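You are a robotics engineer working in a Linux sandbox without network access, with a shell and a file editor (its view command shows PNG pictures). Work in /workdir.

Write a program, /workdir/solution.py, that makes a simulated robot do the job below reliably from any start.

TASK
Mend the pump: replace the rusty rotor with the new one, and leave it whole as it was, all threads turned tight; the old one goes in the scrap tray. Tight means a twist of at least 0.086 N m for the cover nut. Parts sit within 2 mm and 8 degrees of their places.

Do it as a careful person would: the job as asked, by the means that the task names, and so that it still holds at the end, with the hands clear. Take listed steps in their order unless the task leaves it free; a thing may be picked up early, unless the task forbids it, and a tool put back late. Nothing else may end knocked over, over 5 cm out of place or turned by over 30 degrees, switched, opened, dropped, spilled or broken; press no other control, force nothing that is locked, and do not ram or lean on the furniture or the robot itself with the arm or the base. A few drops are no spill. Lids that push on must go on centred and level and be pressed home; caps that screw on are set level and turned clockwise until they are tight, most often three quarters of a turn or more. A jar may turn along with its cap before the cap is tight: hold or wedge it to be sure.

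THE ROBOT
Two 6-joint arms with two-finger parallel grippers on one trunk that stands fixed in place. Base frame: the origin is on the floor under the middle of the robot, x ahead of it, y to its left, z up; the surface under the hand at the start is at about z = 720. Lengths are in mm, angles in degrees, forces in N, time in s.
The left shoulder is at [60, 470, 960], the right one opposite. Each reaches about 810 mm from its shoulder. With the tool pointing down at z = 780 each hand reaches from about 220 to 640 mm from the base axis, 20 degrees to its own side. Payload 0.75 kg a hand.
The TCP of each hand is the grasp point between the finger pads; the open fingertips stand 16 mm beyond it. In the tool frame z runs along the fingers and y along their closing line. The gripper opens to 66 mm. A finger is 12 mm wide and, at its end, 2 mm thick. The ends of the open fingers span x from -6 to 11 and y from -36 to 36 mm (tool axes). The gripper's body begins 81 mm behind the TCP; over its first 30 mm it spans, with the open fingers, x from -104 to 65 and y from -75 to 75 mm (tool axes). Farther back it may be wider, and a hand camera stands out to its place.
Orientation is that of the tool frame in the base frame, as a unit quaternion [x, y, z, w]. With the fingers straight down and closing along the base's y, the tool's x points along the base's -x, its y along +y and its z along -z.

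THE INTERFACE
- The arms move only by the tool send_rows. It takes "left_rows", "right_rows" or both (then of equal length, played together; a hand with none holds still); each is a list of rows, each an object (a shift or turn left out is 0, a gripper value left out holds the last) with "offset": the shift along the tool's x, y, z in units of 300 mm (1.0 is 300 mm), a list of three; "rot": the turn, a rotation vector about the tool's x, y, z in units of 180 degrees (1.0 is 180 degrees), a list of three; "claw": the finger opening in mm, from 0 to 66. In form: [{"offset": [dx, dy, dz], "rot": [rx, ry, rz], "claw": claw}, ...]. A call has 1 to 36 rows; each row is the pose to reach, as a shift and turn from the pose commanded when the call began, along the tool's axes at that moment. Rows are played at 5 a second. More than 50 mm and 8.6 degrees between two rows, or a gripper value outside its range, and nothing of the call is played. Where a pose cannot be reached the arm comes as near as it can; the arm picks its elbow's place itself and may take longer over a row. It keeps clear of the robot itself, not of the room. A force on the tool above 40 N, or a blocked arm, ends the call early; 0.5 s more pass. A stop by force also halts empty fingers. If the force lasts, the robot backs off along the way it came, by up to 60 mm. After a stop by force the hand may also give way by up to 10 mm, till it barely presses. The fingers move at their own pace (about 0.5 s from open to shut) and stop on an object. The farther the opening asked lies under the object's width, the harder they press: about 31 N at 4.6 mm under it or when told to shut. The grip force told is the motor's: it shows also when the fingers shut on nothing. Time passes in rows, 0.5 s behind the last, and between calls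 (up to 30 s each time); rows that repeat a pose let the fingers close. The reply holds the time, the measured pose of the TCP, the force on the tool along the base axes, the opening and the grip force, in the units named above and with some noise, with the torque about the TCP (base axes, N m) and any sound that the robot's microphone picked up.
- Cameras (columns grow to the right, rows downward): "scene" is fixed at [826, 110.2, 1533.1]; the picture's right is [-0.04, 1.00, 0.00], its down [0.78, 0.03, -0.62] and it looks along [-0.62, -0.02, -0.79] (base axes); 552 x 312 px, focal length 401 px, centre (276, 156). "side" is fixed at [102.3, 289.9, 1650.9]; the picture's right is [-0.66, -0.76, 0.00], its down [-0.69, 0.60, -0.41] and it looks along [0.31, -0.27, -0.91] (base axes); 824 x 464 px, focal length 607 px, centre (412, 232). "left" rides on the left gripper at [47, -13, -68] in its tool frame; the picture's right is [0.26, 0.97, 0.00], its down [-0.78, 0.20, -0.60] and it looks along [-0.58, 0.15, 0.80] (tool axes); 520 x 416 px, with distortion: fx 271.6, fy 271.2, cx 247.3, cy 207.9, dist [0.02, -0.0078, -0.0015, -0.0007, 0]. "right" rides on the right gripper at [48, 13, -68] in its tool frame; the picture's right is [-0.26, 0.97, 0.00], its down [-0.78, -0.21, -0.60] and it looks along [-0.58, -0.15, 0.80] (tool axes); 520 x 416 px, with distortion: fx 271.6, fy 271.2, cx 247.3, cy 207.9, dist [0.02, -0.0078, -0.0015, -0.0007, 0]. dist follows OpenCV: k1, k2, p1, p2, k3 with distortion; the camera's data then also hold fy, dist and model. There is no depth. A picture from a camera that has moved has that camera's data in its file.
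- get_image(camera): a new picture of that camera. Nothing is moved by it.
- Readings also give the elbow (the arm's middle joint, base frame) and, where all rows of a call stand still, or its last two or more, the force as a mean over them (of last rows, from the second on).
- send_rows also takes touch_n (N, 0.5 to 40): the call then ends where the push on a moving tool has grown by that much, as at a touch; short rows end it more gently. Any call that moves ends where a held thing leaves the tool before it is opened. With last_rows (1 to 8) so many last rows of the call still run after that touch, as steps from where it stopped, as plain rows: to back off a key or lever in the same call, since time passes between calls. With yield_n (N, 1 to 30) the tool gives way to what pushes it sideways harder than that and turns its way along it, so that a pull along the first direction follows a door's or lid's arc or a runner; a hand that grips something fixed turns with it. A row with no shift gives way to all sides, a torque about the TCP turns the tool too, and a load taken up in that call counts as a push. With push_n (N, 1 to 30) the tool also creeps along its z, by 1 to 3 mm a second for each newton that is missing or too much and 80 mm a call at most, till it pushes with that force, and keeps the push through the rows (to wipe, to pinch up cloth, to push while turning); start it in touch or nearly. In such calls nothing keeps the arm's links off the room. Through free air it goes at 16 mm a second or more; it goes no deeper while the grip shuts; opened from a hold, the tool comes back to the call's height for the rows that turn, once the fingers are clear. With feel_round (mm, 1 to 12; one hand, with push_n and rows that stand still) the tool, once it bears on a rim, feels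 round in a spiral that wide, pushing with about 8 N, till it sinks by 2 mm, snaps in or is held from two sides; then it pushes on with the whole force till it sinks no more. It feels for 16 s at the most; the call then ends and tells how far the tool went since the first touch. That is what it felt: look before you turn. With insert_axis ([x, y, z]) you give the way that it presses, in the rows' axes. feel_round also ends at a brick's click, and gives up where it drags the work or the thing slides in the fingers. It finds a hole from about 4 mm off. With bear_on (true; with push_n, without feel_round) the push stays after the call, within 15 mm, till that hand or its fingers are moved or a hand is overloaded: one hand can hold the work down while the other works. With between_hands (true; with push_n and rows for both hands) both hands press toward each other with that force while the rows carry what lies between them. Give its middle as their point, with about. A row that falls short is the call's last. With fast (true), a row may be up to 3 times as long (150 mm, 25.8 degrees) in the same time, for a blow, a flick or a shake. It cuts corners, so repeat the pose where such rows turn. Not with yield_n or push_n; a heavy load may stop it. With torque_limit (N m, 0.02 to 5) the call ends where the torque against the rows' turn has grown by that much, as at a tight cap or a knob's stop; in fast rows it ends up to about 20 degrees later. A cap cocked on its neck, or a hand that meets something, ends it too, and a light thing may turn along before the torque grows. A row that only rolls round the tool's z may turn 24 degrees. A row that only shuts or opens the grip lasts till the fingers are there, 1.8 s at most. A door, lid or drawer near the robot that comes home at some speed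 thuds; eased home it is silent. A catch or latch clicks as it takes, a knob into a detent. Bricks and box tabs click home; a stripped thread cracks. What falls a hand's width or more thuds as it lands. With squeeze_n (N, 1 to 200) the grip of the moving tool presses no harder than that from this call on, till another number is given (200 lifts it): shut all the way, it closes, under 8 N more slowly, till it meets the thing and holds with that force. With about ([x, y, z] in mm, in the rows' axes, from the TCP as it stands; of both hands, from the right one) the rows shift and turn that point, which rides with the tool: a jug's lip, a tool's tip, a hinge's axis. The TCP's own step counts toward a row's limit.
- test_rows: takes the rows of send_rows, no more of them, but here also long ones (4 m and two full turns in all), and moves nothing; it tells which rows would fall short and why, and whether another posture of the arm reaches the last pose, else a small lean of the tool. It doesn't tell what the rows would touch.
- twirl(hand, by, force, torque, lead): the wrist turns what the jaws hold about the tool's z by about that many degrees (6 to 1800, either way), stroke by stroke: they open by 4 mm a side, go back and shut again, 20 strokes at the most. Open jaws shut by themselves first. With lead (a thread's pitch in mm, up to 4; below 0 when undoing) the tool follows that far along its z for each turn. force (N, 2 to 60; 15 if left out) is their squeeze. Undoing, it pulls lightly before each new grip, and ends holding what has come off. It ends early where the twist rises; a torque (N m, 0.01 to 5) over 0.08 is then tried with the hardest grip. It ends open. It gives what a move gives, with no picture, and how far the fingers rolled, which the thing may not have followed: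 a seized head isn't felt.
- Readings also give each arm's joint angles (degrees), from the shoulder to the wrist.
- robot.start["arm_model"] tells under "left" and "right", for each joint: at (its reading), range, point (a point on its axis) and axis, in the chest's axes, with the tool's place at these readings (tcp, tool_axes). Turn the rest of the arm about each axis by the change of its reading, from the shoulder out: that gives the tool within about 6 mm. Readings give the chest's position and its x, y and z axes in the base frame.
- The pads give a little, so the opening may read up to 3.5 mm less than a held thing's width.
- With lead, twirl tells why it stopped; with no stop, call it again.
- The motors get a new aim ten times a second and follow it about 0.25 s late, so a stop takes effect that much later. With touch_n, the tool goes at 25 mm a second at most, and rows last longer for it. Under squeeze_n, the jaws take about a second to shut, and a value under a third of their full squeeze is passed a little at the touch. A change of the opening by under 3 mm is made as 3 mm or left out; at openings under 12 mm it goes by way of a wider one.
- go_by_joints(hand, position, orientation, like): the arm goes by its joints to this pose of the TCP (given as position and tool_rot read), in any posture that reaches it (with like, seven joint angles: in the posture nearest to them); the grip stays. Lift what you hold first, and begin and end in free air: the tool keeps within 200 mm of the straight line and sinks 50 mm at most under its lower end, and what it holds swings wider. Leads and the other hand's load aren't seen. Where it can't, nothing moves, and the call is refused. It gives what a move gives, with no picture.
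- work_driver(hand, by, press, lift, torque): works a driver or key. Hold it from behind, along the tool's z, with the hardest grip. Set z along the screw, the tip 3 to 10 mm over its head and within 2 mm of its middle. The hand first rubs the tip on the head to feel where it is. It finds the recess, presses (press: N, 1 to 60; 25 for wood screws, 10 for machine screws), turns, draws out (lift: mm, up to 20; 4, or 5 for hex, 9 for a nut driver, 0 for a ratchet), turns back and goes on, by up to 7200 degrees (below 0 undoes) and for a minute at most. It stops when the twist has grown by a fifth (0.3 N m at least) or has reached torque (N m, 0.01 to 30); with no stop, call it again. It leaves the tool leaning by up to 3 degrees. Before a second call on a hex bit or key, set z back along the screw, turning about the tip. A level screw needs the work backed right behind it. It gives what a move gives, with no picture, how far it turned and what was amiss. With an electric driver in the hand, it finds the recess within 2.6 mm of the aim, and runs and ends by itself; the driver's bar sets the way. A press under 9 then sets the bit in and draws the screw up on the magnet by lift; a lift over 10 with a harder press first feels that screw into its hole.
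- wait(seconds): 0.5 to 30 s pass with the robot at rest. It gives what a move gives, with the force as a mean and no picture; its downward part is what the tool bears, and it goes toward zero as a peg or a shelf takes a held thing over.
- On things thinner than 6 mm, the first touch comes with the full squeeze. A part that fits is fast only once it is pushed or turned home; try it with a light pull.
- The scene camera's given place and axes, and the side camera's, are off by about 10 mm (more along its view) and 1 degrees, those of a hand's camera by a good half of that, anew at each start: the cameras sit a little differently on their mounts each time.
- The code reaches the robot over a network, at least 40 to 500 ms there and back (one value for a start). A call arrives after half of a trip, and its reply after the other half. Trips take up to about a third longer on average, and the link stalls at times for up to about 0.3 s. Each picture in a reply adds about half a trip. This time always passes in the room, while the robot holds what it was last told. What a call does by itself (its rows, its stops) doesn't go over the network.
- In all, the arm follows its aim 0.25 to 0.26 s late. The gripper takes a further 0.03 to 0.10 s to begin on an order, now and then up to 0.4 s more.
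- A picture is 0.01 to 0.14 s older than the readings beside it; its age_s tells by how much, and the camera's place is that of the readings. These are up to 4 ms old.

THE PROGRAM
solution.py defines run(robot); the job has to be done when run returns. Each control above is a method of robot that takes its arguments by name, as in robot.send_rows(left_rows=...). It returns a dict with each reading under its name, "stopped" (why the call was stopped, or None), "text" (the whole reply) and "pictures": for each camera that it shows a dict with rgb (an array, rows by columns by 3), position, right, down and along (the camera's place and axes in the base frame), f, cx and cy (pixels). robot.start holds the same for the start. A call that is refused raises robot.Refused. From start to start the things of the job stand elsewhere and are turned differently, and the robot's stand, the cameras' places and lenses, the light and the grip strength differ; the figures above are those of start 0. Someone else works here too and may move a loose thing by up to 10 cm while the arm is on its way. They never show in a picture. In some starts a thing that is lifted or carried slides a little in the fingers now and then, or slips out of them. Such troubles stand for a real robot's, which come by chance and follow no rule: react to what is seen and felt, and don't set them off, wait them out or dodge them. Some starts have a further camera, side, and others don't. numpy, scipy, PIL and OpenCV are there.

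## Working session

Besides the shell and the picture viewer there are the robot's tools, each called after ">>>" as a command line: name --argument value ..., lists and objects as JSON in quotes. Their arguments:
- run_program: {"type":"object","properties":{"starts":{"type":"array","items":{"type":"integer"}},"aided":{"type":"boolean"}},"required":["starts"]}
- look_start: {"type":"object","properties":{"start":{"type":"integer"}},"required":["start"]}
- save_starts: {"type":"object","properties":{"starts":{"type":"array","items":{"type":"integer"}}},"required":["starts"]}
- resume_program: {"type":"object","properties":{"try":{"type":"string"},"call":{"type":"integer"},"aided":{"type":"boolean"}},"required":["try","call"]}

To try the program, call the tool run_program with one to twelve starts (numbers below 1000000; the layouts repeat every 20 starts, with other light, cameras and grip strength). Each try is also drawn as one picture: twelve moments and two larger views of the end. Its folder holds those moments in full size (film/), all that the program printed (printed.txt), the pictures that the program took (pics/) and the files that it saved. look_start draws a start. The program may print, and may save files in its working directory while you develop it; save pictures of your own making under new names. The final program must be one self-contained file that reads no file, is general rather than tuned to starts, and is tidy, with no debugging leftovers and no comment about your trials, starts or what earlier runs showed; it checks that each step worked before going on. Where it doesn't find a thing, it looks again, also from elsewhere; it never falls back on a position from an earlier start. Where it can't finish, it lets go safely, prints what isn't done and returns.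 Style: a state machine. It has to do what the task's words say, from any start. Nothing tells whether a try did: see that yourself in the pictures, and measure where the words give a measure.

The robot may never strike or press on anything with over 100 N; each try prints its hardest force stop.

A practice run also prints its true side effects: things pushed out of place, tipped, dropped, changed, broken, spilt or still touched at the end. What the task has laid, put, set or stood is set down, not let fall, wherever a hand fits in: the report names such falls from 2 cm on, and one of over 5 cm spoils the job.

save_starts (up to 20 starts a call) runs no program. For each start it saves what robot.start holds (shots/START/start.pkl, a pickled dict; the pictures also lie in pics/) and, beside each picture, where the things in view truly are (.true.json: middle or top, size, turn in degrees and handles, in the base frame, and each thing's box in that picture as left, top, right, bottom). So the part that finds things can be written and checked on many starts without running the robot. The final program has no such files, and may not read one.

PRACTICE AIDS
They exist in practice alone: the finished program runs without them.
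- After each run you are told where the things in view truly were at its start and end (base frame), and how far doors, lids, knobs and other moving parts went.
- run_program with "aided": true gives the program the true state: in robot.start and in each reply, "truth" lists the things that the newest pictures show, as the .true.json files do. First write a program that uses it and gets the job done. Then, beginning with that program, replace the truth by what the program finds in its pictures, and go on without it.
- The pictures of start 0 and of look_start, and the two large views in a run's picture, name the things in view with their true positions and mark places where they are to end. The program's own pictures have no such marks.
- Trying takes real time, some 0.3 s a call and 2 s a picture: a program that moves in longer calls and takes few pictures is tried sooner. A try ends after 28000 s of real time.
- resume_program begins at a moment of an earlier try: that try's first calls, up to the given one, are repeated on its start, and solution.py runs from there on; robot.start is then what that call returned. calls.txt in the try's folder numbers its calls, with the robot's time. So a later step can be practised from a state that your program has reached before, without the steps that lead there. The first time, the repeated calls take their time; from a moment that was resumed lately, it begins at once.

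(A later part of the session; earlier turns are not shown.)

```bash
cd /workdir && sed -n 1560,1940p solution.py
```

```text
        if part is self.new and part.pose[2, 3] < mouth[2, 3] + 4:  # the ring keeps it from toppling
            part.lost = True
            self.let_go(arm)
        raise Trouble(f"the {part.name} doesn't go into its place")

    def leave_seated(self, arm, goal):
        """Let go of an inserted part, and see that it sits right."""
        part = arm.held
        part.lost = True
        self.let_go(arm)
        part.pose, part.seated = goal, False
        if self.sight(part, [self.look(arm)], [0.5, 0.5, 1, 1.5, 1.5, 4], FAR[1:]):
            part.lost = False
            self.note_seated(part)
        if not part.seated:
            raise Trouble(f"the {part.name} doesn't sit right")

    # Nuts

    def sight_nut(self, arm, nut, doubt):
        """See how high a nut sits on its stud and how it is turned, which is known within doubt."""
        nut.pose = pose([*nut.seat[:2, 3], np.clip(nut.pose[2, 3], COVER_TOP, 71)], turn_z(yaw_of(nut.pose)))
        guesses = [turned(raised(nut.pose, height), yaw) for height in (0, -2.5, 2.5)
                   for yaw in range(-30, 30, 10) if abs(yaw) <= doubt]
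        on_stud = [0.2, 0.2, 1.0, 0.1, 0.1, min(doubt, 5)]
        return self.sight(nut, [self.look(arm)], on_stud, (4, 3, 2, 2), guesses=guesses)

    def wound_up(self, arm, nut, way):
        """The grasp of a nut from which the wrist can turn it farthest: way 1 undoes, -1 tightens."""
        grasps = nut.hold.grasps[nut.hold.straight & arm.reaches(nut.pose @ nut.hold.grasps, 2)]
        if not len(grasps):
            raise Trouble("a nut is out of reach")
        return max(grasps, key=lambda grasp: arm.roll_left(way, nut.pose @ grasp))

    def grip_nut(self, nut, way):
        """Take a nut that is on its stud by its flats; gives the arm."""
        arm = self.room(nut).route(self.arms, nut, [(nut.pose, 0)], True)[0]
        self.travel(arm, raised(nut.pose @ self.wound_up(arm, nut, way), 28), nut.hold.opening + 6)
        nut.lost = not self.sight_nut(arm, nut, 30)
        if nut.lost:
            raise Trouble("a nut isn't on its stud")
        for height, pace in ((14, 4), (0, 2)):
            grasp = self.wound_up(arm, nut, way)
            arm.move(raised(nut.pose @ grasp, height), pace, nut.hold.width + 12)
            self.sight_nut(arm, nut, 3)
        self.grip(arm, nut, grasp)
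        return arm

    def regrip(self, arm, nut, way):
        """Let go of a nut, wind the wrist back, and take it by its flats again."""
        arm.release()
        arm.relax()
        arm.jaws(nut.hold.width + 12)
        grasp = self.wound_up(arm, nut, way)
        arm.roll(way * (arm.roll_left(way) - arm.roll_left(way, nut.pose @ grasp)))
        self.sight_nut(arm, nut, 1.5)
        self.grip(arm, nut, grasp)

    def unscrew(self, arm, nut):
        """Turn the held nut up its stud until a light pull lifts it off."""
        for stroke in range(14):
            arm.relax(-0.6)
            arm.roll(min(arm.roll_left(1), 300))
            if (stroke >= 7 or nut.pose[2, 3] > COVER_TOP + 7.3) and arm.lift(8, 8):
                nut.seated = False
                self.sight_held(arm)
                return
            self.regrip(arm, nut, 1)
        raise Trouble("a nut doesn't come off")

    def screw_down(self, arm, nut):
        """Run the held nut down its stud until the twist reads tight."""
        idle = [0.0]
        for _ in range(14):
            arm.relax(1.1 if (arm.tool @ arm.grip)[2, 3] > COVER_TOP + 5 else 0.3)
            while arm.roll_left(-1) > 30:
                pace = 5 if (arm.tool @ arm.grip)[2, 3] < COVER_TOP + 3.5 else 15
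                if arm.roll(-min(arm.roll_left(-1) - 25, 34 * pace), pace, torque_limit=0.08):
                    idle.append(arm.twist)
                elif self.tighten(arm, TIGHT_TWIST + max(np.median(idle) - 0.03, 0)):
                    return
            self.regrip(arm, nut, -1)
        raise Trouble("a nut doesn't get tight")

    def tighten(self, arm, twist):
        """Turn on in small steps; tells whether the twist got this high."""
        twists = [0.0]
        arm.relax()
        for _ in range(7):
            arm.roll(-3, 3)
            twists.append(arm.twist)
            if np.mean(twists[-2:]) > twist:
                print(f"A nut is turned to {np.mean(twists[-2:]):.2f} N m.")
                return True
        return False


# ---------------------------------------------------------------- the state machine

SETBACKS_PER_STATE = 8


class Job(Mechanic):
    """Each state does its work and names the next one; a trouble leads to the state recover."""

    def __init__(self, robot):
        super().__init__(robot)
        self.state = "survey"
        self.setbacks = Counter()
        self.trouble = None

    def run(self):
        while self.state:
            self.step()

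    def step(self):
        try:
            self.state = getattr(self, self.state)()
        except Exception as trouble:
            print(f"Setback in {self.state}: {trouble}")
            self.trouble = str(trouble)
            self.setbacks[self.state] += 1
            self.state = "recover" if self.setbacks[self.state] <= SETBACKS_PER_STATE else "finish"

    def loose_parts(self):
        return [part for part in self.parts if not (part.lost or part.seated)]

    def strays(self):
        return [part for part in self.loose_parts() if part.on_pump() and not part.overturned()]

    def closed(self):
        """Whether the cover is back on; till then it may lie over a lost nut."""
        return self.new.seated and self.cover.seated

    def work_left(self):
        """The states that still have work to do, in their order."""
        opening = not self.new.seated
        needs = {"take_nut_off": opening and any(nut.seated for nut in self.nuts),
                 "take_cover_off": opening and self.cover.seated,
                 "scrap_old_rotor": self.old.seated or self.old.dropped or not self.in_tray(self.old),
                 "fit_new_rotor": opening,
                 "turn_rotor_home": not opening and abs(self.new.turn_from_seat()) > ROTOR_LEEWAY,
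                 "put_cover_on": not self.closed(),
                 "put_nut_on": not all(nut.tight for nut in self.nuts)}
        return [state for state, needed in needs.items() if needed]

    def survey(self):
        """Find the pump, set both arms right by it, and look over the table."""
        self.table = TableMap()
        views = [View(picture) for picture in self.robot.start["pictures"].values()]
        if self.setbacks:
            for arm in self.arms:
                arm.set_bench(pose())
            arm = self.arms[self.setbacks["survey"] % 2]
            views = self.look_round(arm, [330, -30 * arm.sign * self.setbacks["survey"], 1030])
            self.park(arm)
            views += [View(self.robot.get_image(camera=name)["pictures"][name])
                      for name in ("scene", "side") if name in self.robot.start["pictures"]]
        bench = find_pump(views, 720)
        for arm in self.arms:
            arm.set_bench(bench)
        views = [view for arm in self.arms for view in self.calibrate(arm)]
        self.table.update(views, self.scenery())
        for thing in (self.tray, self.new):
            thing.lost = not self.find(thing, views, upright=True)
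        self.table.update(views, self.scenery())
        roll = Thing("kitchen roll", KITCHEN_ROLL, 360)  # as grey as the table, so the map misses it
        guesses = likely_poses(views, roll.solids, [pose()], TABLE[::2, ::2].reshape(-1, 3), 12, 1.8)
        if self.sight(roll, views, STANDING, FAR, guesses=guesses):
            self.obstacles = [Solid(circle(62), 0, 235).at(roll.pose)]
        return "check"

    def check(self):
        """See that the loose things are where they were, find those that aren't, and choose the next step."""
        arm = self.working[-1]
        views = self.look_round(arm, [0, 0, 170])
        things = [self.tray] if arm.held else self.things
        for thing in things:
            if not (thing.lost or thing.seated):
                thing.lost = self.is_gone(thing, views)
        for thing in things:
            if thing.lost and (self.closed() or not thing.hidden):
                views += self.seek(thing, views)
                if thing in self.parts and not thing.lost:
                    self.note_seated(thing)
        self.table.update(views, self.scenery())
        missing = [thing for thing in self.things if thing.lost and (thing not in self.nuts or self.closed())]
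        if missing:
            self.trouble = f"the {missing[0].name} is nowhere to be seen"
        if arm.held or self.strays():
            return "clear_away"
        if missing:
            return "finish"
        if self.hemmed_in:
            return "push_clear"
        if any(part.overturned() for part in self.loose_parts()):
            return "turn_cover_over" if self.cover.overturned() else "turn_nut_over"
        return (self.work_left() + ["finish"])[0]

    def take_nut_off(self):
        nut = next(nut for nut in self.nuts if nut.seated)
        kept = self.room(self.cover).route(self.arms, self.cover, self.spots_for(self.cover), False)[2]
        arm = self.grip_nut(nut, 1)
        self.unscrew(arm, nut)
        self.set_down(arm, self.easiest(arm, self.spots_for(nut, [COVER[0].at(kept)])))
        return "check"

    def take_cover_off(self):
        arm, grasp, goal = self.arrange(self.cover, self.spots_for(self.cover))
        self.take(arm, self.cover, grasp)
        self.set_down(arm, goal)
        return "check"

    def scrap_old_rotor(self):
        """Set the rusty rotor down in the tray; one that has fallen in is picked up once more if it can be."""
        self.old.dropped = False
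        arm, grasp, goal = self.arrange(self.old, self.tray_spots())
        self.take(arm, self.old, grasp)
        self.set_down(arm, goal)
        return "check"

    def fit_new_rotor(self):
        """Lower the new rotor in mesh with the ring's teeth, however the ring stands."""
        arm, grasp, goal = self.arrange(self.new, [(turned(self.new.seat, yaw), 0) for yaw in range(0, 360, 90)], True)
        self.travel(arm, raised(goal @ grasp, 40), 66)
        view = self.look(arm)
        ring = max((fit_pose([view], RING, pose([0, ECCENTRICITY, BODY_TOP], turn_z(yaw)), [0.4, 0.4, 0.3, 0.3, 0.3, 6])
                    for yaw in range(-36, 36, 9)), key=lambda fit: fit.score)
        goal = turned(goal, 1.25 * wrap(yaw_of(ring.pose), 72))
        self.take(arm, self.new, grasp)
        self.insert(arm, goal, 14, 2.5, 2.5, tries=4)
        self.leave_seated(arm, goal)
        return "check"

    def turn_rotor_home(self):
        """Turn the new rotor in the pump, and the ring with it, till it stands as the old one did."""
        arm, grasp, _ = self.arrange(self.new, [(self.new.pose, 0)], True)
        self.reach_for(arm, self.new, grasp)
        self.grip(arm, self.new, grasp)
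        arm.relax()
        arm.roll(-self.new.turn_from_seat(), 3)
        self.leave_seated(arm, self.new.seat)
        if abs(self.new.turn_from_seat()) > ROTOR_LEEWAY:
            raise Trouble("the new rotor is still turned from its place")
        return "check"

    def put_cover_on(self):
        arm, grasp, goal = self.arrange(self.cover, [(self.cover.seat, 0)], True)
        self.travel(arm, raised(goal @ grasp, 45), 66)
        self.look(arm)
        self.take(arm, self.cover, grasp)
        self.insert(arm, goal, 38, 2.5, 1.0)
        self.leave_seated(arm, goal)
        return "check"

    def put_nut_on(self):
        nut = next(nut for nut in self.nuts if not nut.tight)
        if nut.seated:
            arm = self.grip_nut(nut, -1)
        else:
            starts = [turned(raised(nut.seat, 7.5), yaw) for yaw in range(PINCH_TURN, 360, 60)]
            arm, grasp, _ = self.arrange(nut, [(start, 0) for start in starts], True)
            self.take(arm, nut, grasp)
            goal = max(starts, key=lambda start: arm.reaches(start @ grasp, 6) * arm.roll_left(-1, start @ grasp))
            self.insert(arm, goal, 4.5, 2.2, 0)
        self.screw_down(arm, nut)
        self.let_go(arm)
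        if not self.sight_nut(arm, nut, 30):
            raise Trouble("a nut isn't on its stud")
        if nut.pose[2, 3] > COVER_TOP + 3.5:
            self.unscrew(self.grip_nut(nut, 1), nut)
            raise Trouble("a nut jams on its stud")
        nut.tight = True
        return "check"

    def clear_away(self):
        """Set down a part that is left in the hand, at worst just as it hangs, or that has fallen onto the pump."""
        arm = self.working[-1]
        part = arm.held or self.strays()[0]
        room = self.room(part)
        spots = [(spot, cost + 3 + tilt_of(spot) / 10) for spot, cost in room.free_spots(part, part.rests)]
        if part is self.old and not self.tray.lost:
            spots += self.tray_spots()
        if not arm.held:
            arm, grasp, _ = self.arrange(part, spots)
            self.take(arm, part, grasp)
        spots += [(spot, cost + 60) for spot, cost in room.free_spots(part, [part.laid(DOWN @ arm.grip[:3, :3])])]
        self.set_down(arm, self.easiest(arm, spots))
        return "check"

    def push_clear(self):
        """Push a part that no hand can grasp where it lies out into the open."""
        part, self.hemmed_in = self.hemmed_in, None
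        arm, first, last = self.room(part).push(self.arms, part)
        self.travel(arm, raised(first, 65), 0)
        self.look(arm)
        arm.move(first, 3)
        arm.settle(first, 1.5)
        part.lost = True
        arm.move(last, 2)
        arm.move(raised(last, 65), 5)
        return "check"

    def turn_cover_over(self):
        """Bring the overturned cover upright by passing it from hand to hand, as low and as near as can be."""
        def taker_costs(place):
            tools = place @ by_boss.grasps
            return sum(room.strain(taker, tools @ change, by_boss.opening) / 2 for change in (pose(), BACKED_OFF))

        cover, by_boss, room = self.cover, self.cover.holds[0], self.room(self.cover)
        on_end = [raised(cover.lying(tilt, roll), z) for tilt, roll, z in grid((70, 90, 110), (90, 270), (15, 60, 120))]
        spots = [(spot, cost + spot[2, 3] / 15 + norm(difference(spot, cover.pose)[:2]) / 70)
                 for spot, cost in room.free_spots(cover, on_end, apart=70)]
        giver, grasp, _ = self.arrange(cover, spots)
        cover.rim_holds.sort(key=lambda hold: hold is cover.hold)  # should this hold fail, another comes next
        taker = next(arm for arm in self.arms if arm is not giver)
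        self.take(giver, cover, grasp)
        spots = [(spot, cost + taker_costs(spot).min()) for spot, cost in spots if giver.sign * spot[1, 2] > 0.5]
        self.travel(giver, self.easiest(giver, spots, BACKED_OFF) @ inverse(giver.grip))
        self.sight_held(giver)
        self.hand_over(giver, taker, by_boss.grasps[taker_costs(cover.pose).argmin()])
        self.sight_held(taker)
        self.set_down(taker, self.easiest(taker, self.spots_for(cover)))
        return "check"

    def turn_nut_over(self):
        """Tip an overturned nut past its balance, low over the table, and draw the hand away."""
        nut = next(part for part in self.loose_parts() if part.overturned())
        rolls = round(heading(nut.pose[2, :2] * [-1, 1]), -1) + np.array([0, 60, 120])
        rests = [raised(nut.lying(tilt, roll), 6) for tilt in (20, 35, 50, 100) for roll in rolls]
        spots = [(spot, cost + tilt_of(spot) / 6) for spot, cost in self.room(nut).free_spots(nut, rests)]
        arm, grasp, _ = self.arrange(nut, spots)
        self.take(arm, nut, grasp)
        back = pose([0, 0, -15])
        tool = self.easiest(arm, spots, back) @ inverse(arm.grip)
        self.travel(arm, raised(tool, 25))
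        arm.lower(raised(tool, -3), across=3)
        arm.relax()
        arm.release().lost = True
        arm.jaws(nut.hold.opening)
        arm.move(raised(arm.tool @ back, 8), 3)
        arm.move(raised(arm.tool, 40), 5)
        return "check"

    def recover(self):
        """Get the hand free of the work, with the part that it holds unless that is fast."""
        if self.table.bare is None:
            return "survey"
        for arm in self.working:
            if arm.held and (arm.held.seated or not arm.lift(45, 28)):
                self.let_go(arm)
            if not arm.held:
                arm.jaws(max(arm.opening, 26))
                arm.move(arm.within_reach(raised(arm.tool, max(130 - arm.tool[2, 3], 5))), 8)
        return "check"

    def finish(self):
        """Leave the hands empty and clear, and tell what isn't done."""
        for arm in list(self.working):
            with suppress(Exception):
                if arm.held:
                    arm.lower(raised(arm.tool, -arm.tool[2, 3]), 6, 3)
                    self.let_go(arm)
            with suppress(Exception):
                self.park(arm)
        if self.work_left():
            print(f"Stopped, as {self.trouble}. Not done:", ", ".join(self.work_left()).replace("_", " "))
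        else:
            print("The pump is mended.")
        return None


def run(robot):
    Job(robot).run()
```

```bash
cd /workdir && cp solution.py bak/final_v14.py && md5sum solution.py && grep -n "open(\|pickle\|truth\|import os" solution.py
```

```text
177f0c87a8ae9746ff38291309230e98  solution.py
```

>>> run_program --starts '[300,301,302,303,304,305,306,307,308,309,310,311]'

```text
start 300: the program ran to its end; ended at 1264 s after 740 calls; force stops 0; side effects: none; picture: runs/061_start300/film.png
truly, at the start (base frame, mm): rotor middle [467.0, -18.0, 751.0], turned -99.0 degrees; pump cover middle [370.0, 70.0, 786.0], turned -90.0 degrees; cover nut middle [370.0, 118.0, 788.0], turned -90.0 degrees; cover nut middle [370.0, 22.0, 788.0], turned -90.0 degrees; rusty rotor middle [370.0, 70.0, 781.0], turned -90.0 degrees; scrap top [410.0, 240.0, 724.0], turned -90.0 degrees; rotor rest middle [440.0, -100.0, 731.0], turned -90.0 degrees; scrap tray middle [410.0, 240.0, 735.0], turned -90.0 degrees; kitchen roll middle [620.0, 270.0, 835.0], turned 90.0 degrees; leaflet middle [634.0, -12.0, 853.0], turned -90.0 degrees
truly, at the end (base frame, mm): rotor middle [370.0, 70.0, 781.0], turned -180.0 degrees; pump cover middle [370.0, 70.0, 786.0], turned -90.0 degrees; cover nut middle [370.0, 118.0, 788.0], turned 148.0 degrees; cover nut middle [370.0, 22.0, 788.0], turned 150.0 degrees; rusty rotor middle [411.0, 245.0, 755.0], turned -136.0 degrees; scrap top [410.0, 240.0, 724.0], turned -90.0 degrees; folded blue shorts middle [329.0, -412.0, 744.0], turned -89.0 degrees; folded blue shorts middle [333.0, -408.0, 728.0], turned -91.0 degrees; scrap tray middle [410.0, 240.0, 735.0], turned -90.0 degrees;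 kitchen roll middle [620.0, 270.0, 835.0], turned 90.0 degrees; rotor rest middle [440.0, -100.0, 731.0], turned -90.0 degrees
Setback in fit_new_rotor: the new rotor is no longer where it was
A nut is turned to 0.18 N m.
A nut is turned to 0.20 N m.
The pump is mended.

start 301: the program ran to its end; ended at 1097 s after 676 calls; force stops 0; side effects: none; picture: runs/061_start301/film.png
truly, at the start (base frame, mm): rotor middle [383.0, -211.0, 751.0], turned 112.0 degrees; pump cover middle [320.0, 20.0, 786.0], turned -90.0 degrees; cover nut middle [320.0, 68.0, 788.0], turned -90.0 degrees; cover nut middle [320.0, -28.0, 788.0], turned -90.0 degrees; rusty rotor middle [320.0, 20.0, 781.0], turned -90.0 degrees; scrap top [360.0, 190.0, 724.0], turned -90.0 degrees; kitchen roll middle [570.0, 220.0, 835.0], turned 90.0 degrees; scrap tray middle [360.0, 190.0, 735.0], turned -90.0 degrees; rotor rest middle [426.0, -181.0, 731.0], turned -129.0 degrees; leaflet middle [584.0, -62.0, 853.0], turned -90.0 degrees; folded blue shorts middle [279.0, -462.0, 744.0], turned -89.0 degrees; folded blue shorts middle [283.0, -458.0, 728.0], turned -91.0 degrees; oil can middle [770.0, 220.0, 813.0], turned 160.0 degrees
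truly, at the end (base frame, mm): rotor middle [320.0, 20.0, 781.0], turned 88.0 degrees; pump cover middle [320.0, 20.0, 786.0], turned -90.0 degrees; cover nut middle [320.0, 68.0, 788.0], turned -151.0 degrees; cover nut middle [320.0, -28.0, 788.0], turned 149.0 degrees; rusty rotor middle [363.0, 194.0, 755.0], turned -135.0 degrees; scrap top [360.0, 190.0, 724.0], turned -90.0 degrees; folded blue shorts middle [279.0, -462.0, 744.0], turned -89.0 degrees; folded blue shorts middle [283.0, -458.0, 728.0], turned -91.0 degrees; scrap tray middle [360.0, 190.0, 735.0], turned -90.0 degrees; kitchen roll middle [570.0, 220.0, 835.0], turned 90.0 degrees; rotor rest middle [426.0, -181.0, 731.0], turned -129.0 degrees
A nut is turned to 0.18 N m.
A nut is turned to 0.24 N m.
The pump is mended.

start 302: the program ran to its end; ended at 1228 s after 761 calls; force stops 0; side effects: none; picture: runs/061_start302/film.png
truly, at the start (base frame, mm): rotor middle [328.0, -213.0, 751.0], turned 35.0 degrees; pump cover middle [370.0, 20.0, 786.0], turned -90.0 degrees; cover nut middle [370.0, 68.0, 788.0], turned -90.0 degrees; cover nut middle [370.0, -28.0, 788.0], turned -90.0 degrees; rusty rotor middle [370.0, 20.0, 781.0], turned -90.0 degrees; scrap top [410.0, 190.0, 724.0], turned -90.0 degrees; scrap tray middle [410.0, 190.0, 735.0], turned -90.0 degrees; kitchen roll middle [620.0, 220.0, 835.0], turned 90.0 degrees; rotor rest middle [318.0, -172.0, 731.0], turned -115.0 degrees; leaflet middle [634.0, -62.0, 853.0], turned -90.0 degrees
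truly, at the end (base frame, mm): rotor middle [370.0, 20.0, 781.0], turned 178.0 degrees; pump cover middle [370.0, 20.0, 786.0], turned -90.0 degrees; cover nut middle [370.0, 68.0, 788.0], turned 150.0 degrees; cover nut middle [370.0, -28.0, 788.0], turned -151.0 degrees; rusty rotor middle [412.0, 193.0, 755.0], turned -135.0 degrees; scrap top [410.0, 190.0, 724.0], turned -90.0 degrees; folded blue shorts middle [329.0, -462.0, 744.0], turned -89.0 degrees; folded blue shorts middle [333.0, -458.0, 728.0], turned -91.0 degrees; rotor rest middle [318.0, -172.0, 731.0], turned -115.0 degrees; scrap tray middle [410.0, 190.0, 735.0], turned -90.0 degrees; kitchen roll middle [620.0, 220.0, 835.0], turned 90.0 degrees
A nut is turned to 0.21 N m.
A nut is turned to 0.16 N m.
The pump is mended.

start 303: the program ran to its end; ended at 1240 s after 686 calls; force stops 0; side effects: none; picture: runs/061_start303/film.png
truly, at the start (base frame, mm): rotor middle [425.0, -210.0, 751.0], turned 125.0 degrees; pump cover middle [420.0, 20.0, 786.0], turned -90.0 degrees; cover nut middle [420.0, 68.0, 788.0], turned -90.0 degrees; cover nut middle [420.0, -28.0, 788.0], turned -90.0 degrees; rusty rotor middle [420.0, 20.0, 781.0], turned -90.0 degrees; scrap top [460.0, 190.0, 724.0], turned -90.0 degrees; scrap tray middle [460.0, 190.0, 735.0], turned -90.0 degrees; rotor rest middle [490.0, -150.0, 731.0], turned -90.0 degrees; kitchen roll middle [670.0, 220.0, 835.0], turned 90.0 degrees
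truly, at the end (base frame, mm): rotor middle [420.0, 20.0, 781.0], turned 180.0 degrees; pump cover middle [420.0, 20.0, 786.0], turned -90.0 degrees; cover nut middle [420.0, 68.0, 788.0], turned 152.0 degrees; cover nut middle [420.0, -28.0, 788.0], turned 150.0 degrees; rusty rotor middle [463.0, 194.0, 755.0], turned 46.0 degrees; scrap top [460.0, 190.0, 724.0], turned -90.0 degrees; folded blue shorts middle [379.0, -462.0, 744.0], turned -89.0 degrees; folded blue shorts middle [383.0, -458.0, 728.0], turned -91.0 degrees; scrap tray middle [460.0, 190.0, 735.0], turned -90.0 degrees; rotor rest middle [490.0, -150.0, 731.0], turned -90.0 degrees; kitchen roll middle [670.0, 220.0, 835.0], turned 90.0 degrees
A nut is turned to 0.17 N m.
A nut is turned to 0.18 N m.
The pump is mended.

start 304: the program ran to its end; ended at 1353 s after 685 calls; force stops 0; side effects: none; picture: runs/061_start304/film.png
truly, at the start (base frame, mm): rotor middle [414.0, -134.0, 751.0], turned 167.0 degrees; pump cover middle [320.0, 20.0, 786.0], turned -90.0 degrees; cover nut middle [320.0, 68.0, 788.0], turned -90.0 degrees; cover nut middle [320.0, -28.0, 788.0], turned -90.0 degrees; rusty rotor middle [320.0, 20.0, 781.0], turned -90.0 degrees; scrap top [320.0, 168.0, 724.0], turned 177.0 degrees; rotor rest middle [393.0, -193.0, 731.0], turned -74.0 degrees; kitchen roll middle [570.0, 220.0, 835.0], turned 90.0 degrees; scrap tray middle [320.0, 168.0, 735.0], turned 177.0 degrees; leaflet middle [584.0, -62.0, 853.0], turned -90.0 degrees; folded blue shorts middle [279.0, -462.0, 744.0], turned -89.0 degrees; folded blue shorts middle [284.0, -458.0, 728.0], turned -91.0 degrees; oil can middle [770.0, 220.0, 813.0], turned 160.0 degrees
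truly, at the end (base frame, mm): rotor middle [320.0, 20.0, 781.0], turned 180.0 degrees; pump cover middle [320.0, 20.0, 786.0], turned -90.0 degrees; cover nut middle [320.0, 68.0, 788.0], turned 148.0 degrees; cover nut middle [320.0, -28.0, 788.0], turned 148.0 degrees; rusty rotor middle [316.0, 168.0, 755.0], turned -135.0 degrees; scrap top [320.0, 168.0, 724.0], turned 177.0 degrees; folded blue shorts middle [279.0, -462.0, 744.0], turned -89.0 degrees; folded blue shorts middle [284.0, -458.0, 728.0], turned -91.0 degrees; rotor rest middle [393.0, -193.0, 731.0], turned -74.0 degrees; kitchen roll middle [570.0, 220.0, 835.0], turned 90.0 degrees; scrap tray middle [320.0, 168.0, 735.0], turned 177.0 degrees
A nut is turned to 0.21 N m.
A nut is turned to 0.20 N m.
The pump is mended.

start 305: the program ran to its end; ended at 1221 s after 691 calls; force stops 0; side effects: none; picture: runs/061_start305/film.png
truly, at the start (base frame, mm): rotor middle [448.0, -197.0, 751.0], turned 102.0 degrees; pump cover middle [320.0, 20.0, 786.0], turned -90.0 degrees; cover nut middle [320.0, 68.0, 788.0], turned -90.0 degrees; cover nut middle [320.0, -28.0, 788.0], turned -90.0 degrees; rusty rotor middle [320.0, 20.0, 781.0], turned -90.0 degrees; scrap top [360.0, 190.0, 724.0], turned -90.0 degrees; kitchen roll middle [570.0, 220.0, 835.0], turned 90.0 degrees; scrap tray middle [360.0, 190.0, 735.0], turned -90.0 degrees; rotor rest middle [390.0, -150.0, 731.0], turned -90.0 degrees; leaflet middle [584.0, -62.0, 853.0], turned -90.0 degrees; folded blue shorts middle [279.0, -462.0, 744.0], turned -89.0 degrees; folded blue shorts middle [283.0, -458.0, 728.0], turned -91.0 degrees
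truly, at the end (base frame, mm): rotor middle [320.0, 20.0, 781.0], turned 91.0 degrees; pump cover middle [320.0, 20.0, 786.0], turned -90.0 degrees; cover nut middle [320.0, 68.0, 788.0], turned -152.0 degrees; cover nut middle [320.0, -28.0, 788.0], turned -30.0 degrees; rusty rotor middle [363.0, 195.0, 755.0], turned -136.0 degrees; scrap top [360.0, 190.0, 724.0], turned -90.0 degrees; folded blue shorts middle [279.0, -462.0, 744.0], turned -89.0 degrees; folded blue shorts middle [283.0, -458.0, 728.0], turned -91.0 degrees; scrap tray middle [360.0, 190.0, 735.0], turned -90.0 degrees; kitchen roll middle [570.0, 220.0, 835.0], turned 90.0 degrees; rotor rest middle [390.0, -150.0, 731.0], turned -90.0 degrees
A nut is turned to 0.21 N m.
A nut is turned to 0.17 N m.
The pump is mended.

start 306: the program ran to its end; ended at 1217 s after 693 calls; force stops 0; side effects: none; picture: runs/061_start306/film.png
truly, at the start (base frame, mm): rotor middle [361.0, -128.0, 751.0], turned -91.0 degrees; pump cover middle [420.0, 20.0, 786.0], turned -90.0 degrees; cover nut middle [420.0, 68.0, 788.0], turned -90.0 degrees; cover nut middle [420.0, -28.0, 788.0], turned -90.0 degrees; rusty rotor middle [420.0, 20.0, 781.0], turned -90.0 degrees; scrap top [460.0, 190.0, 724.0], turned -90.0 degrees; scrap tray middle [460.0, 190.0, 735.0], turned -90.0 degrees; rotor rest middle [405.0, -152.0, 731.0], turned -78.0 degrees; kitchen roll middle [670.0, 220.0, 835.0], turned 90.0 degrees
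truly, at the end (base frame, mm): rotor middle [420.0, 20.0, 781.0], turned -89.0 degrees; pump cover middle [420.0, 21.0, 786.0], turned -90.0 degrees; cover nut middle [420.0, 68.0, 788.0], turned 148.0 degrees; cover nut middle [420.0, -28.0, 788.0], turned 149.0 degrees; rusty rotor middle [463.0, 194.0, 755.0], turned -135.0 degrees; scrap top [460.0, 190.0, 724.0], turned -90.0 degrees; folded blue shorts middle [379.0, -462.0, 744.0], turned -89.0 degrees; folded blue shorts middle [384.0, -458.0, 728.0], turned -91.0 degrees; scrap tray middle [460.0, 190.0, 735.0], turned -90.0 degrees; rotor rest middle [405.0, -152.0, 731.0], turned -78.0 degrees; kitchen roll middle [670.0, 220.0, 835.0], turned 90.0 degrees
A nut is turned to 0.29 N m.
A nut is turned to 0.17 N m.
The pump is mended.

start 307: the program ran to its end; ended at 1223 s after 659 calls; force stops 0; side effects: none; picture: runs/061_start307/film.png
truly, at the start (base frame, mm): rotor middle [453.0, 103.0, 751.0], turned -145.0 degrees; pump cover middle [370.0, 120.0, 786.0], turned -90.0 degrees; cover nut middle [370.0, 168.0, 788.0], turned -90.0 degrees; cover nut middle [370.0, 72.0, 788.0], turned -90.0 degrees; rusty rotor middle [370.0, 120.0, 781.0], turned -90.0 degrees; scrap top [410.0, 290.0, 724.0], turned -90.0 degrees; rotor rest middle [467.0, 61.0, 731.0], turned -91.0 degrees; kitchen roll middle [620.0, 320.0, 835.0], turned 90.0 degrees; leaflet middle [647.0, 37.0, 853.0], turned -91.0 degrees; scrap tray middle [410.0, 290.0, 735.0], turned -90.0 degrees; folded blue shorts middle [329.0, -362.0, 744.0], turned -89.0 degrees; folded blue shorts middle [333.0, -358.0, 728.0], turned -91.0 degrees
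truly, at the end (base frame, mm): rotor middle [370.0, 120.0, 781.0], turned -180.0 degrees; pump cover middle [370.0, 120.0, 786.0], turned -90.0 degrees; cover nut middle [370.0, 168.0, 788.0], turned -30.0 degrees; cover nut middle [370.0, 72.0, 788.0], turned 149.0 degrees; rusty rotor middle [413.0, 293.0, 755.0], turned -134.0 degrees; scrap top [410.0, 290.0, 724.0], turned -90.0 degrees; folded blue shorts middle [329.0, -362.0, 744.0], turned -89.0 degrees; folded blue shorts middle [333.0, -358.0, 728.0], turned -91.0 degrees; scrap tray middle [410.0, 290.0, 735.0], turned -90.0 degrees; kitchen roll middle [620.0, 320.0, 835.0], turned 90.0 degrees
A nut is turned to 0.17 N m.
A nut is turned to 0.18 N m.
The pump is mended.

start 308: the program ran to its end; ended at 1225 s after 661 calls; force stops 0; side effects: none; picture: runs/061_start308/film.png
truly, at the start (base frame, mm): rotor middle [454.0, 4.0, 751.0], turned -5.0 degrees; pump cover middle [370.0, 120.0, 786.0], turned -90.0 degrees; cover nut middle [370.0, 168.0, 788.0], turned -90.0 degrees; cover nut middle [370.0, 72.0, 788.0], turned -90.0 degrees; rusty rotor middle [370.0, 120.0, 781.0], turned -90.0 degrees; scrap top [410.0, 290.0, 724.0], turned -90.0 degrees; rotor rest middle [440.0, -50.0, 731.0], turned -90.0 degrees; kitchen roll middle [620.0, 320.0, 835.0], turned 90.0 degrees; scrap tray middle [410.0, 290.0, 735.0], turned -90.0 degrees; leaflet middle [634.0, 38.0, 853.0], turned -90.0 degrees; folded blue shorts middle [329.0, -362.0, 744.0], turned -89.0 degrees; folded blue shorts middle [333.0, -358.0, 728.0], turned -91.0 degrees
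truly, at the end (base frame, mm): rotor middle [370.0, 120.0, 781.0], turned 0.0 degrees; pump cover middle [370.0, 121.0, 786.0], turned -90.0 degrees; cover nut middle [370.0, 168.0, 788.0], turned 151.0 degrees; cover nut middle [370.0, 72.0, 788.0], turned 148.0 degrees; rusty rotor middle [412.0, 294.0, 755.0], turned -135.0 degrees; scrap top [410.0, 290.0, 724.0], turned -90.0 degrees; folded blue shorts middle [329.0, -362.0, 744.0], turned -89.0 degrees; folded blue shorts middle [333.0, -358.0, 728.0], turned -91.0 degrees; scrap tray middle [410.0, 290.0, 735.0], turned -90.0 degrees; kitchen roll middle [620.0, 320.0, 835.0], turned 90.0 degrees
A nut is turned to 0.18 N m.
A nut is turned to 0.23 N m.
The pump is mended.

start 309: the program ran to its end; ended at 1307 s after 784 calls; force stops 0; side effects: none; picture: runs/061_start309/film.png
truly, at the start (base frame, mm): rotor middle [448.0, -33.0, 751.0], turned 47.0 degrees; pump cover middle [320.0, 20.0, 786.0], turned -90.0 degrees; cover nut middle [320.0, 68.0, 788.0], turned -90.0 degrees; cover nut middle [320.0, -28.0, 788.0], turned -90.0 degrees; rusty rotor middle [320.0, 20.0, 781.0], turned -90.0 degrees; scrap top [360.0, 190.0, 724.0], turned -90.0 degrees; rotor rest middle [390.0, -150.0, 731.0], turned -90.0 degrees; kitchen roll middle [570.0, 220.0, 835.0], turned 90.0 degrees; leaflet middle [584.0, -62.0, 853.0], turned -90.0 degrees; scrap tray middle [360.0, 190.0, 735.0], turned -90.0 degrees; folded blue shorts middle [279.0, -462.0, 744.0], turned -89.0 degrees; folded blue shorts middle [283.0, -458.0, 728.0], turned -91.0 degrees
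truly, at the end (base frame, mm): rotor middle [320.0, 20.0, 781.0], turned -89.0 degrees; pump cover middle [320.0, 20.0, 786.0], turned -90.0 degrees; cover nut middle [320.0, 68.0, 788.0], turned -151.0 degrees; cover nut middle [320.0, -28.0, 788.0], turned 149.0 degrees; rusty rotor middle [360.0, 196.0, 755.0], turned -136.0 degrees; scrap top [360.0, 190.0, 724.0], turned -90.0 degrees; folded blue shorts middle [279.0, -462.0, 744.0], turned -89.0 degrees; folded blue shorts middle [283.0, -458.0, 728.0], turned -91.0 degrees; scrap tray middle [360.0, 190.0, 735.0], turned -90.0 degrees; kitchen roll middle [570.0, 220.0, 835.0], turned 90.0 degrees; rotor rest middle [390.0, -150.0, 731.0], turned -90.0 degrees
Setback in fit_new_rotor: the new rotor is no longer where it was
A nut is turned to 0.22 N m.
A nut is turned to 0.21 N m.
The pump is mended.

start 310: the program ran to its end; ended at 1233 s after 723 calls; force stops 0; side effects: none; picture: runs/061_start310/film.png
truly, at the start (base frame, mm): rotor middle [425.0, -41.0, 751.0], turned 122.0 degrees; pump cover middle [320.0, 70.0, 786.0], turned -90.0 degrees; cover nut middle [320.0, 118.0, 788.0], turned -90.0 degrees; cover nut middle [320.0, 22.0, 788.0], turned -90.0 degrees; rusty rotor middle [320.0, 70.0, 781.0], turned -90.0 degrees; scrap top [360.0, 240.0, 724.0], turned -90.0 degrees; kitchen roll middle [570.0, 270.0, 835.0], turned 90.0 degrees; scrap tray middle [360.0, 240.0, 735.0], turned -90.0 degrees; rotor rest middle [390.0, -100.0, 731.0], turned -90.0 degrees; leaflet middle [584.0, -12.0, 853.0], turned -90.0 degrees
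truly, at the end (base frame, mm): rotor middle [320.0, 70.0, 781.0], turned -179.0 degrees; pump cover middle [320.0, 70.0, 786.0], turned -90.0 degrees; cover nut middle [320.0, 118.0, 788.0], turned -149.0 degrees; cover nut middle [320.0, 22.0, 788.0], turned 150.0 degrees; rusty rotor middle [361.0, 244.0, 755.0], turned -135.0 degrees; scrap top [360.0, 240.0, 724.0], turned -90.0 degrees; folded blue shorts middle [279.0, -412.0, 744.0], turned -89.0 degrees; folded blue shorts middle [283.0, -408.0, 728.0], turned -91.0 degrees; scrap tray middle [360.0, 240.0, 735.0], turned -90.0 degrees; kitchen roll middle [570.0, 270.0, 835.0], turned 90.0 degrees; rotor rest middle [390.0, -100.0, 731.0], turned -90.0 degrees; wooden stool middle [698.0, -458.0, 930.0], turned 90.0 degrees
A nut is turned to 0.16 N m.
A nut is turned to 0.19 N m.
The pump is mended.

start 311: the program ran to its end; ended at 1345 s after 709 calls; force stops 0; side effects: none; picture: runs/061_start311/film.png
truly, at the start (base frame, mm): rotor middle [422.0, -232.0, 751.0], turned 103.0 degrees; pump cover middle [370.0, -30.0, 786.0], turned -90.0 degrees; cover nut middle [370.0, 18.0, 788.0], turned -90.0 degrees; cover nut middle [370.0, -78.0, 788.0], turned -90.0 degrees; rusty rotor middle [370.0, -30.0, 781.0], turned -90.0 degrees; scrap top [410.0, 140.0, 724.0], turned -90.0 degrees; scrap tray middle [410.0, 140.0, 735.0], turned -90.0 degrees; rotor rest middle [378.0, -234.0, 731.0], turned -86.0 degrees; kitchen roll middle [620.0, 170.0, 835.0], turned 90.0 degrees; leaflet middle [634.0, -112.0, 853.0], turned -90.0 degrees
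truly, at the end (base frame, mm): rotor middle [370.0, -30.0, 781.0], turned 90.0 degrees; pump cover middle [370.0, -30.0, 786.0], turned -90.0 degrees; cover nut middle [370.0, 18.0, 788.0], turned 151.0 degrees; cover nut middle [370.0, -78.0, 788.0], turned 148.0 degrees; rusty rotor middle [413.0, 142.0, 755.0], turned -44.0 degrees; scrap top [410.0, 140.0, 724.0], turned -90.0 degrees; folded blue shorts middle [329.0, -512.0, 744.0], turned -89.0 degrees; folded blue shorts middle [333.0, -508.0, 728.0], turned -91.0 degrees; rotor rest middle [378.0, -234.0, 731.0], turned -86.0 degrees; scrap tray middle [410.0, 140.0, 735.0], turned -90.0 degrees
Setback in put_cover_on: the cover slipped out of the fingers
A nut is turned to 0.17 N m.
A nut is turned to 0.19 N m.
The pump is mended.
```

View /workdir/runs/061_start311/film.png

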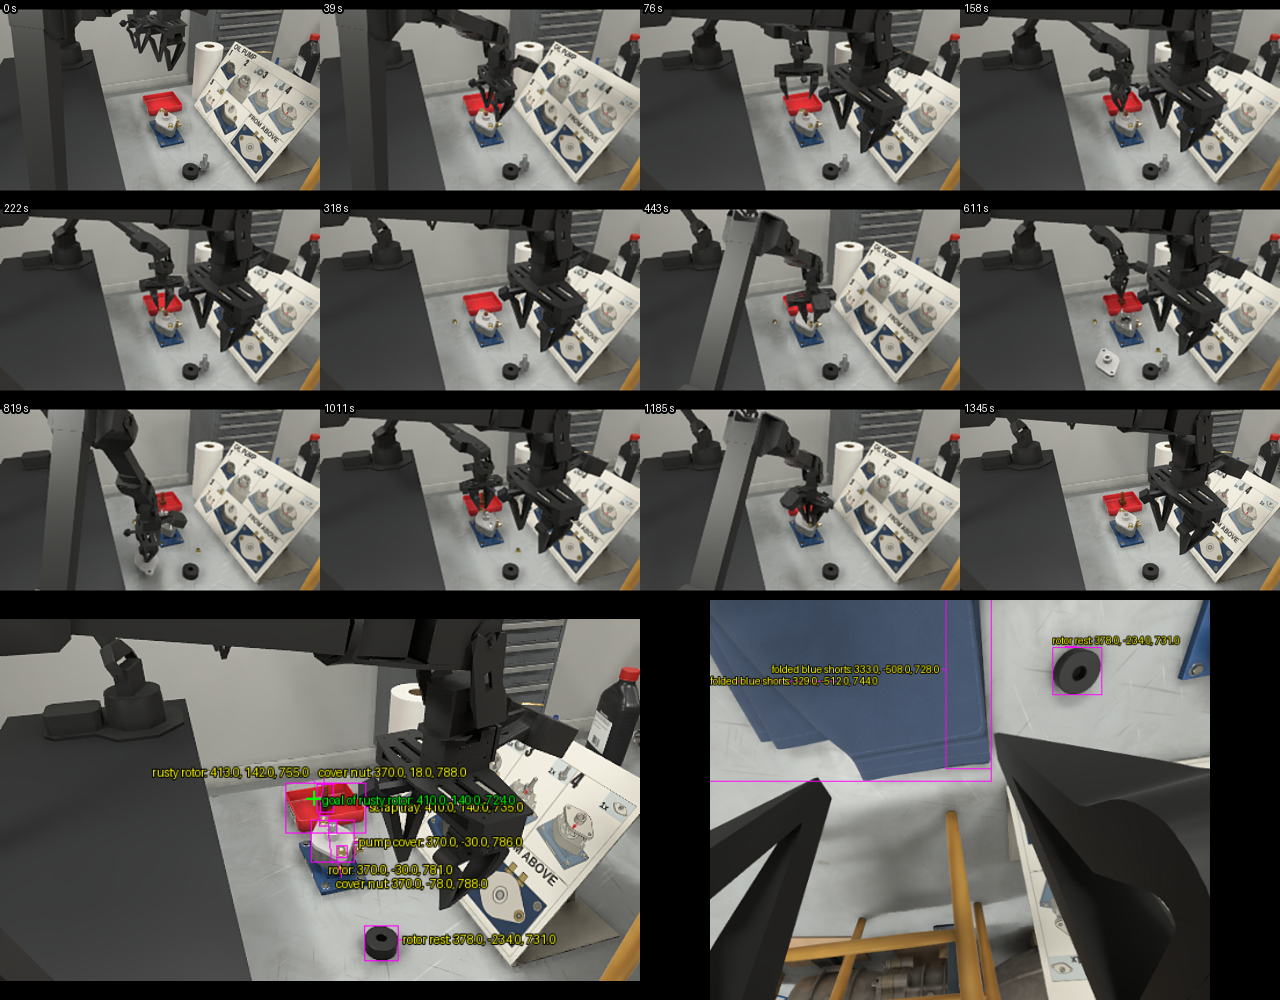

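```bash
cd /workdir; ls runs/061_start311; grep -n -i "thud\|sound\|crack" runs/061_start3*/calls.txt | head -20
```

```text
calls.txt
film
film.png
pics
printed.txt
solution.py
```

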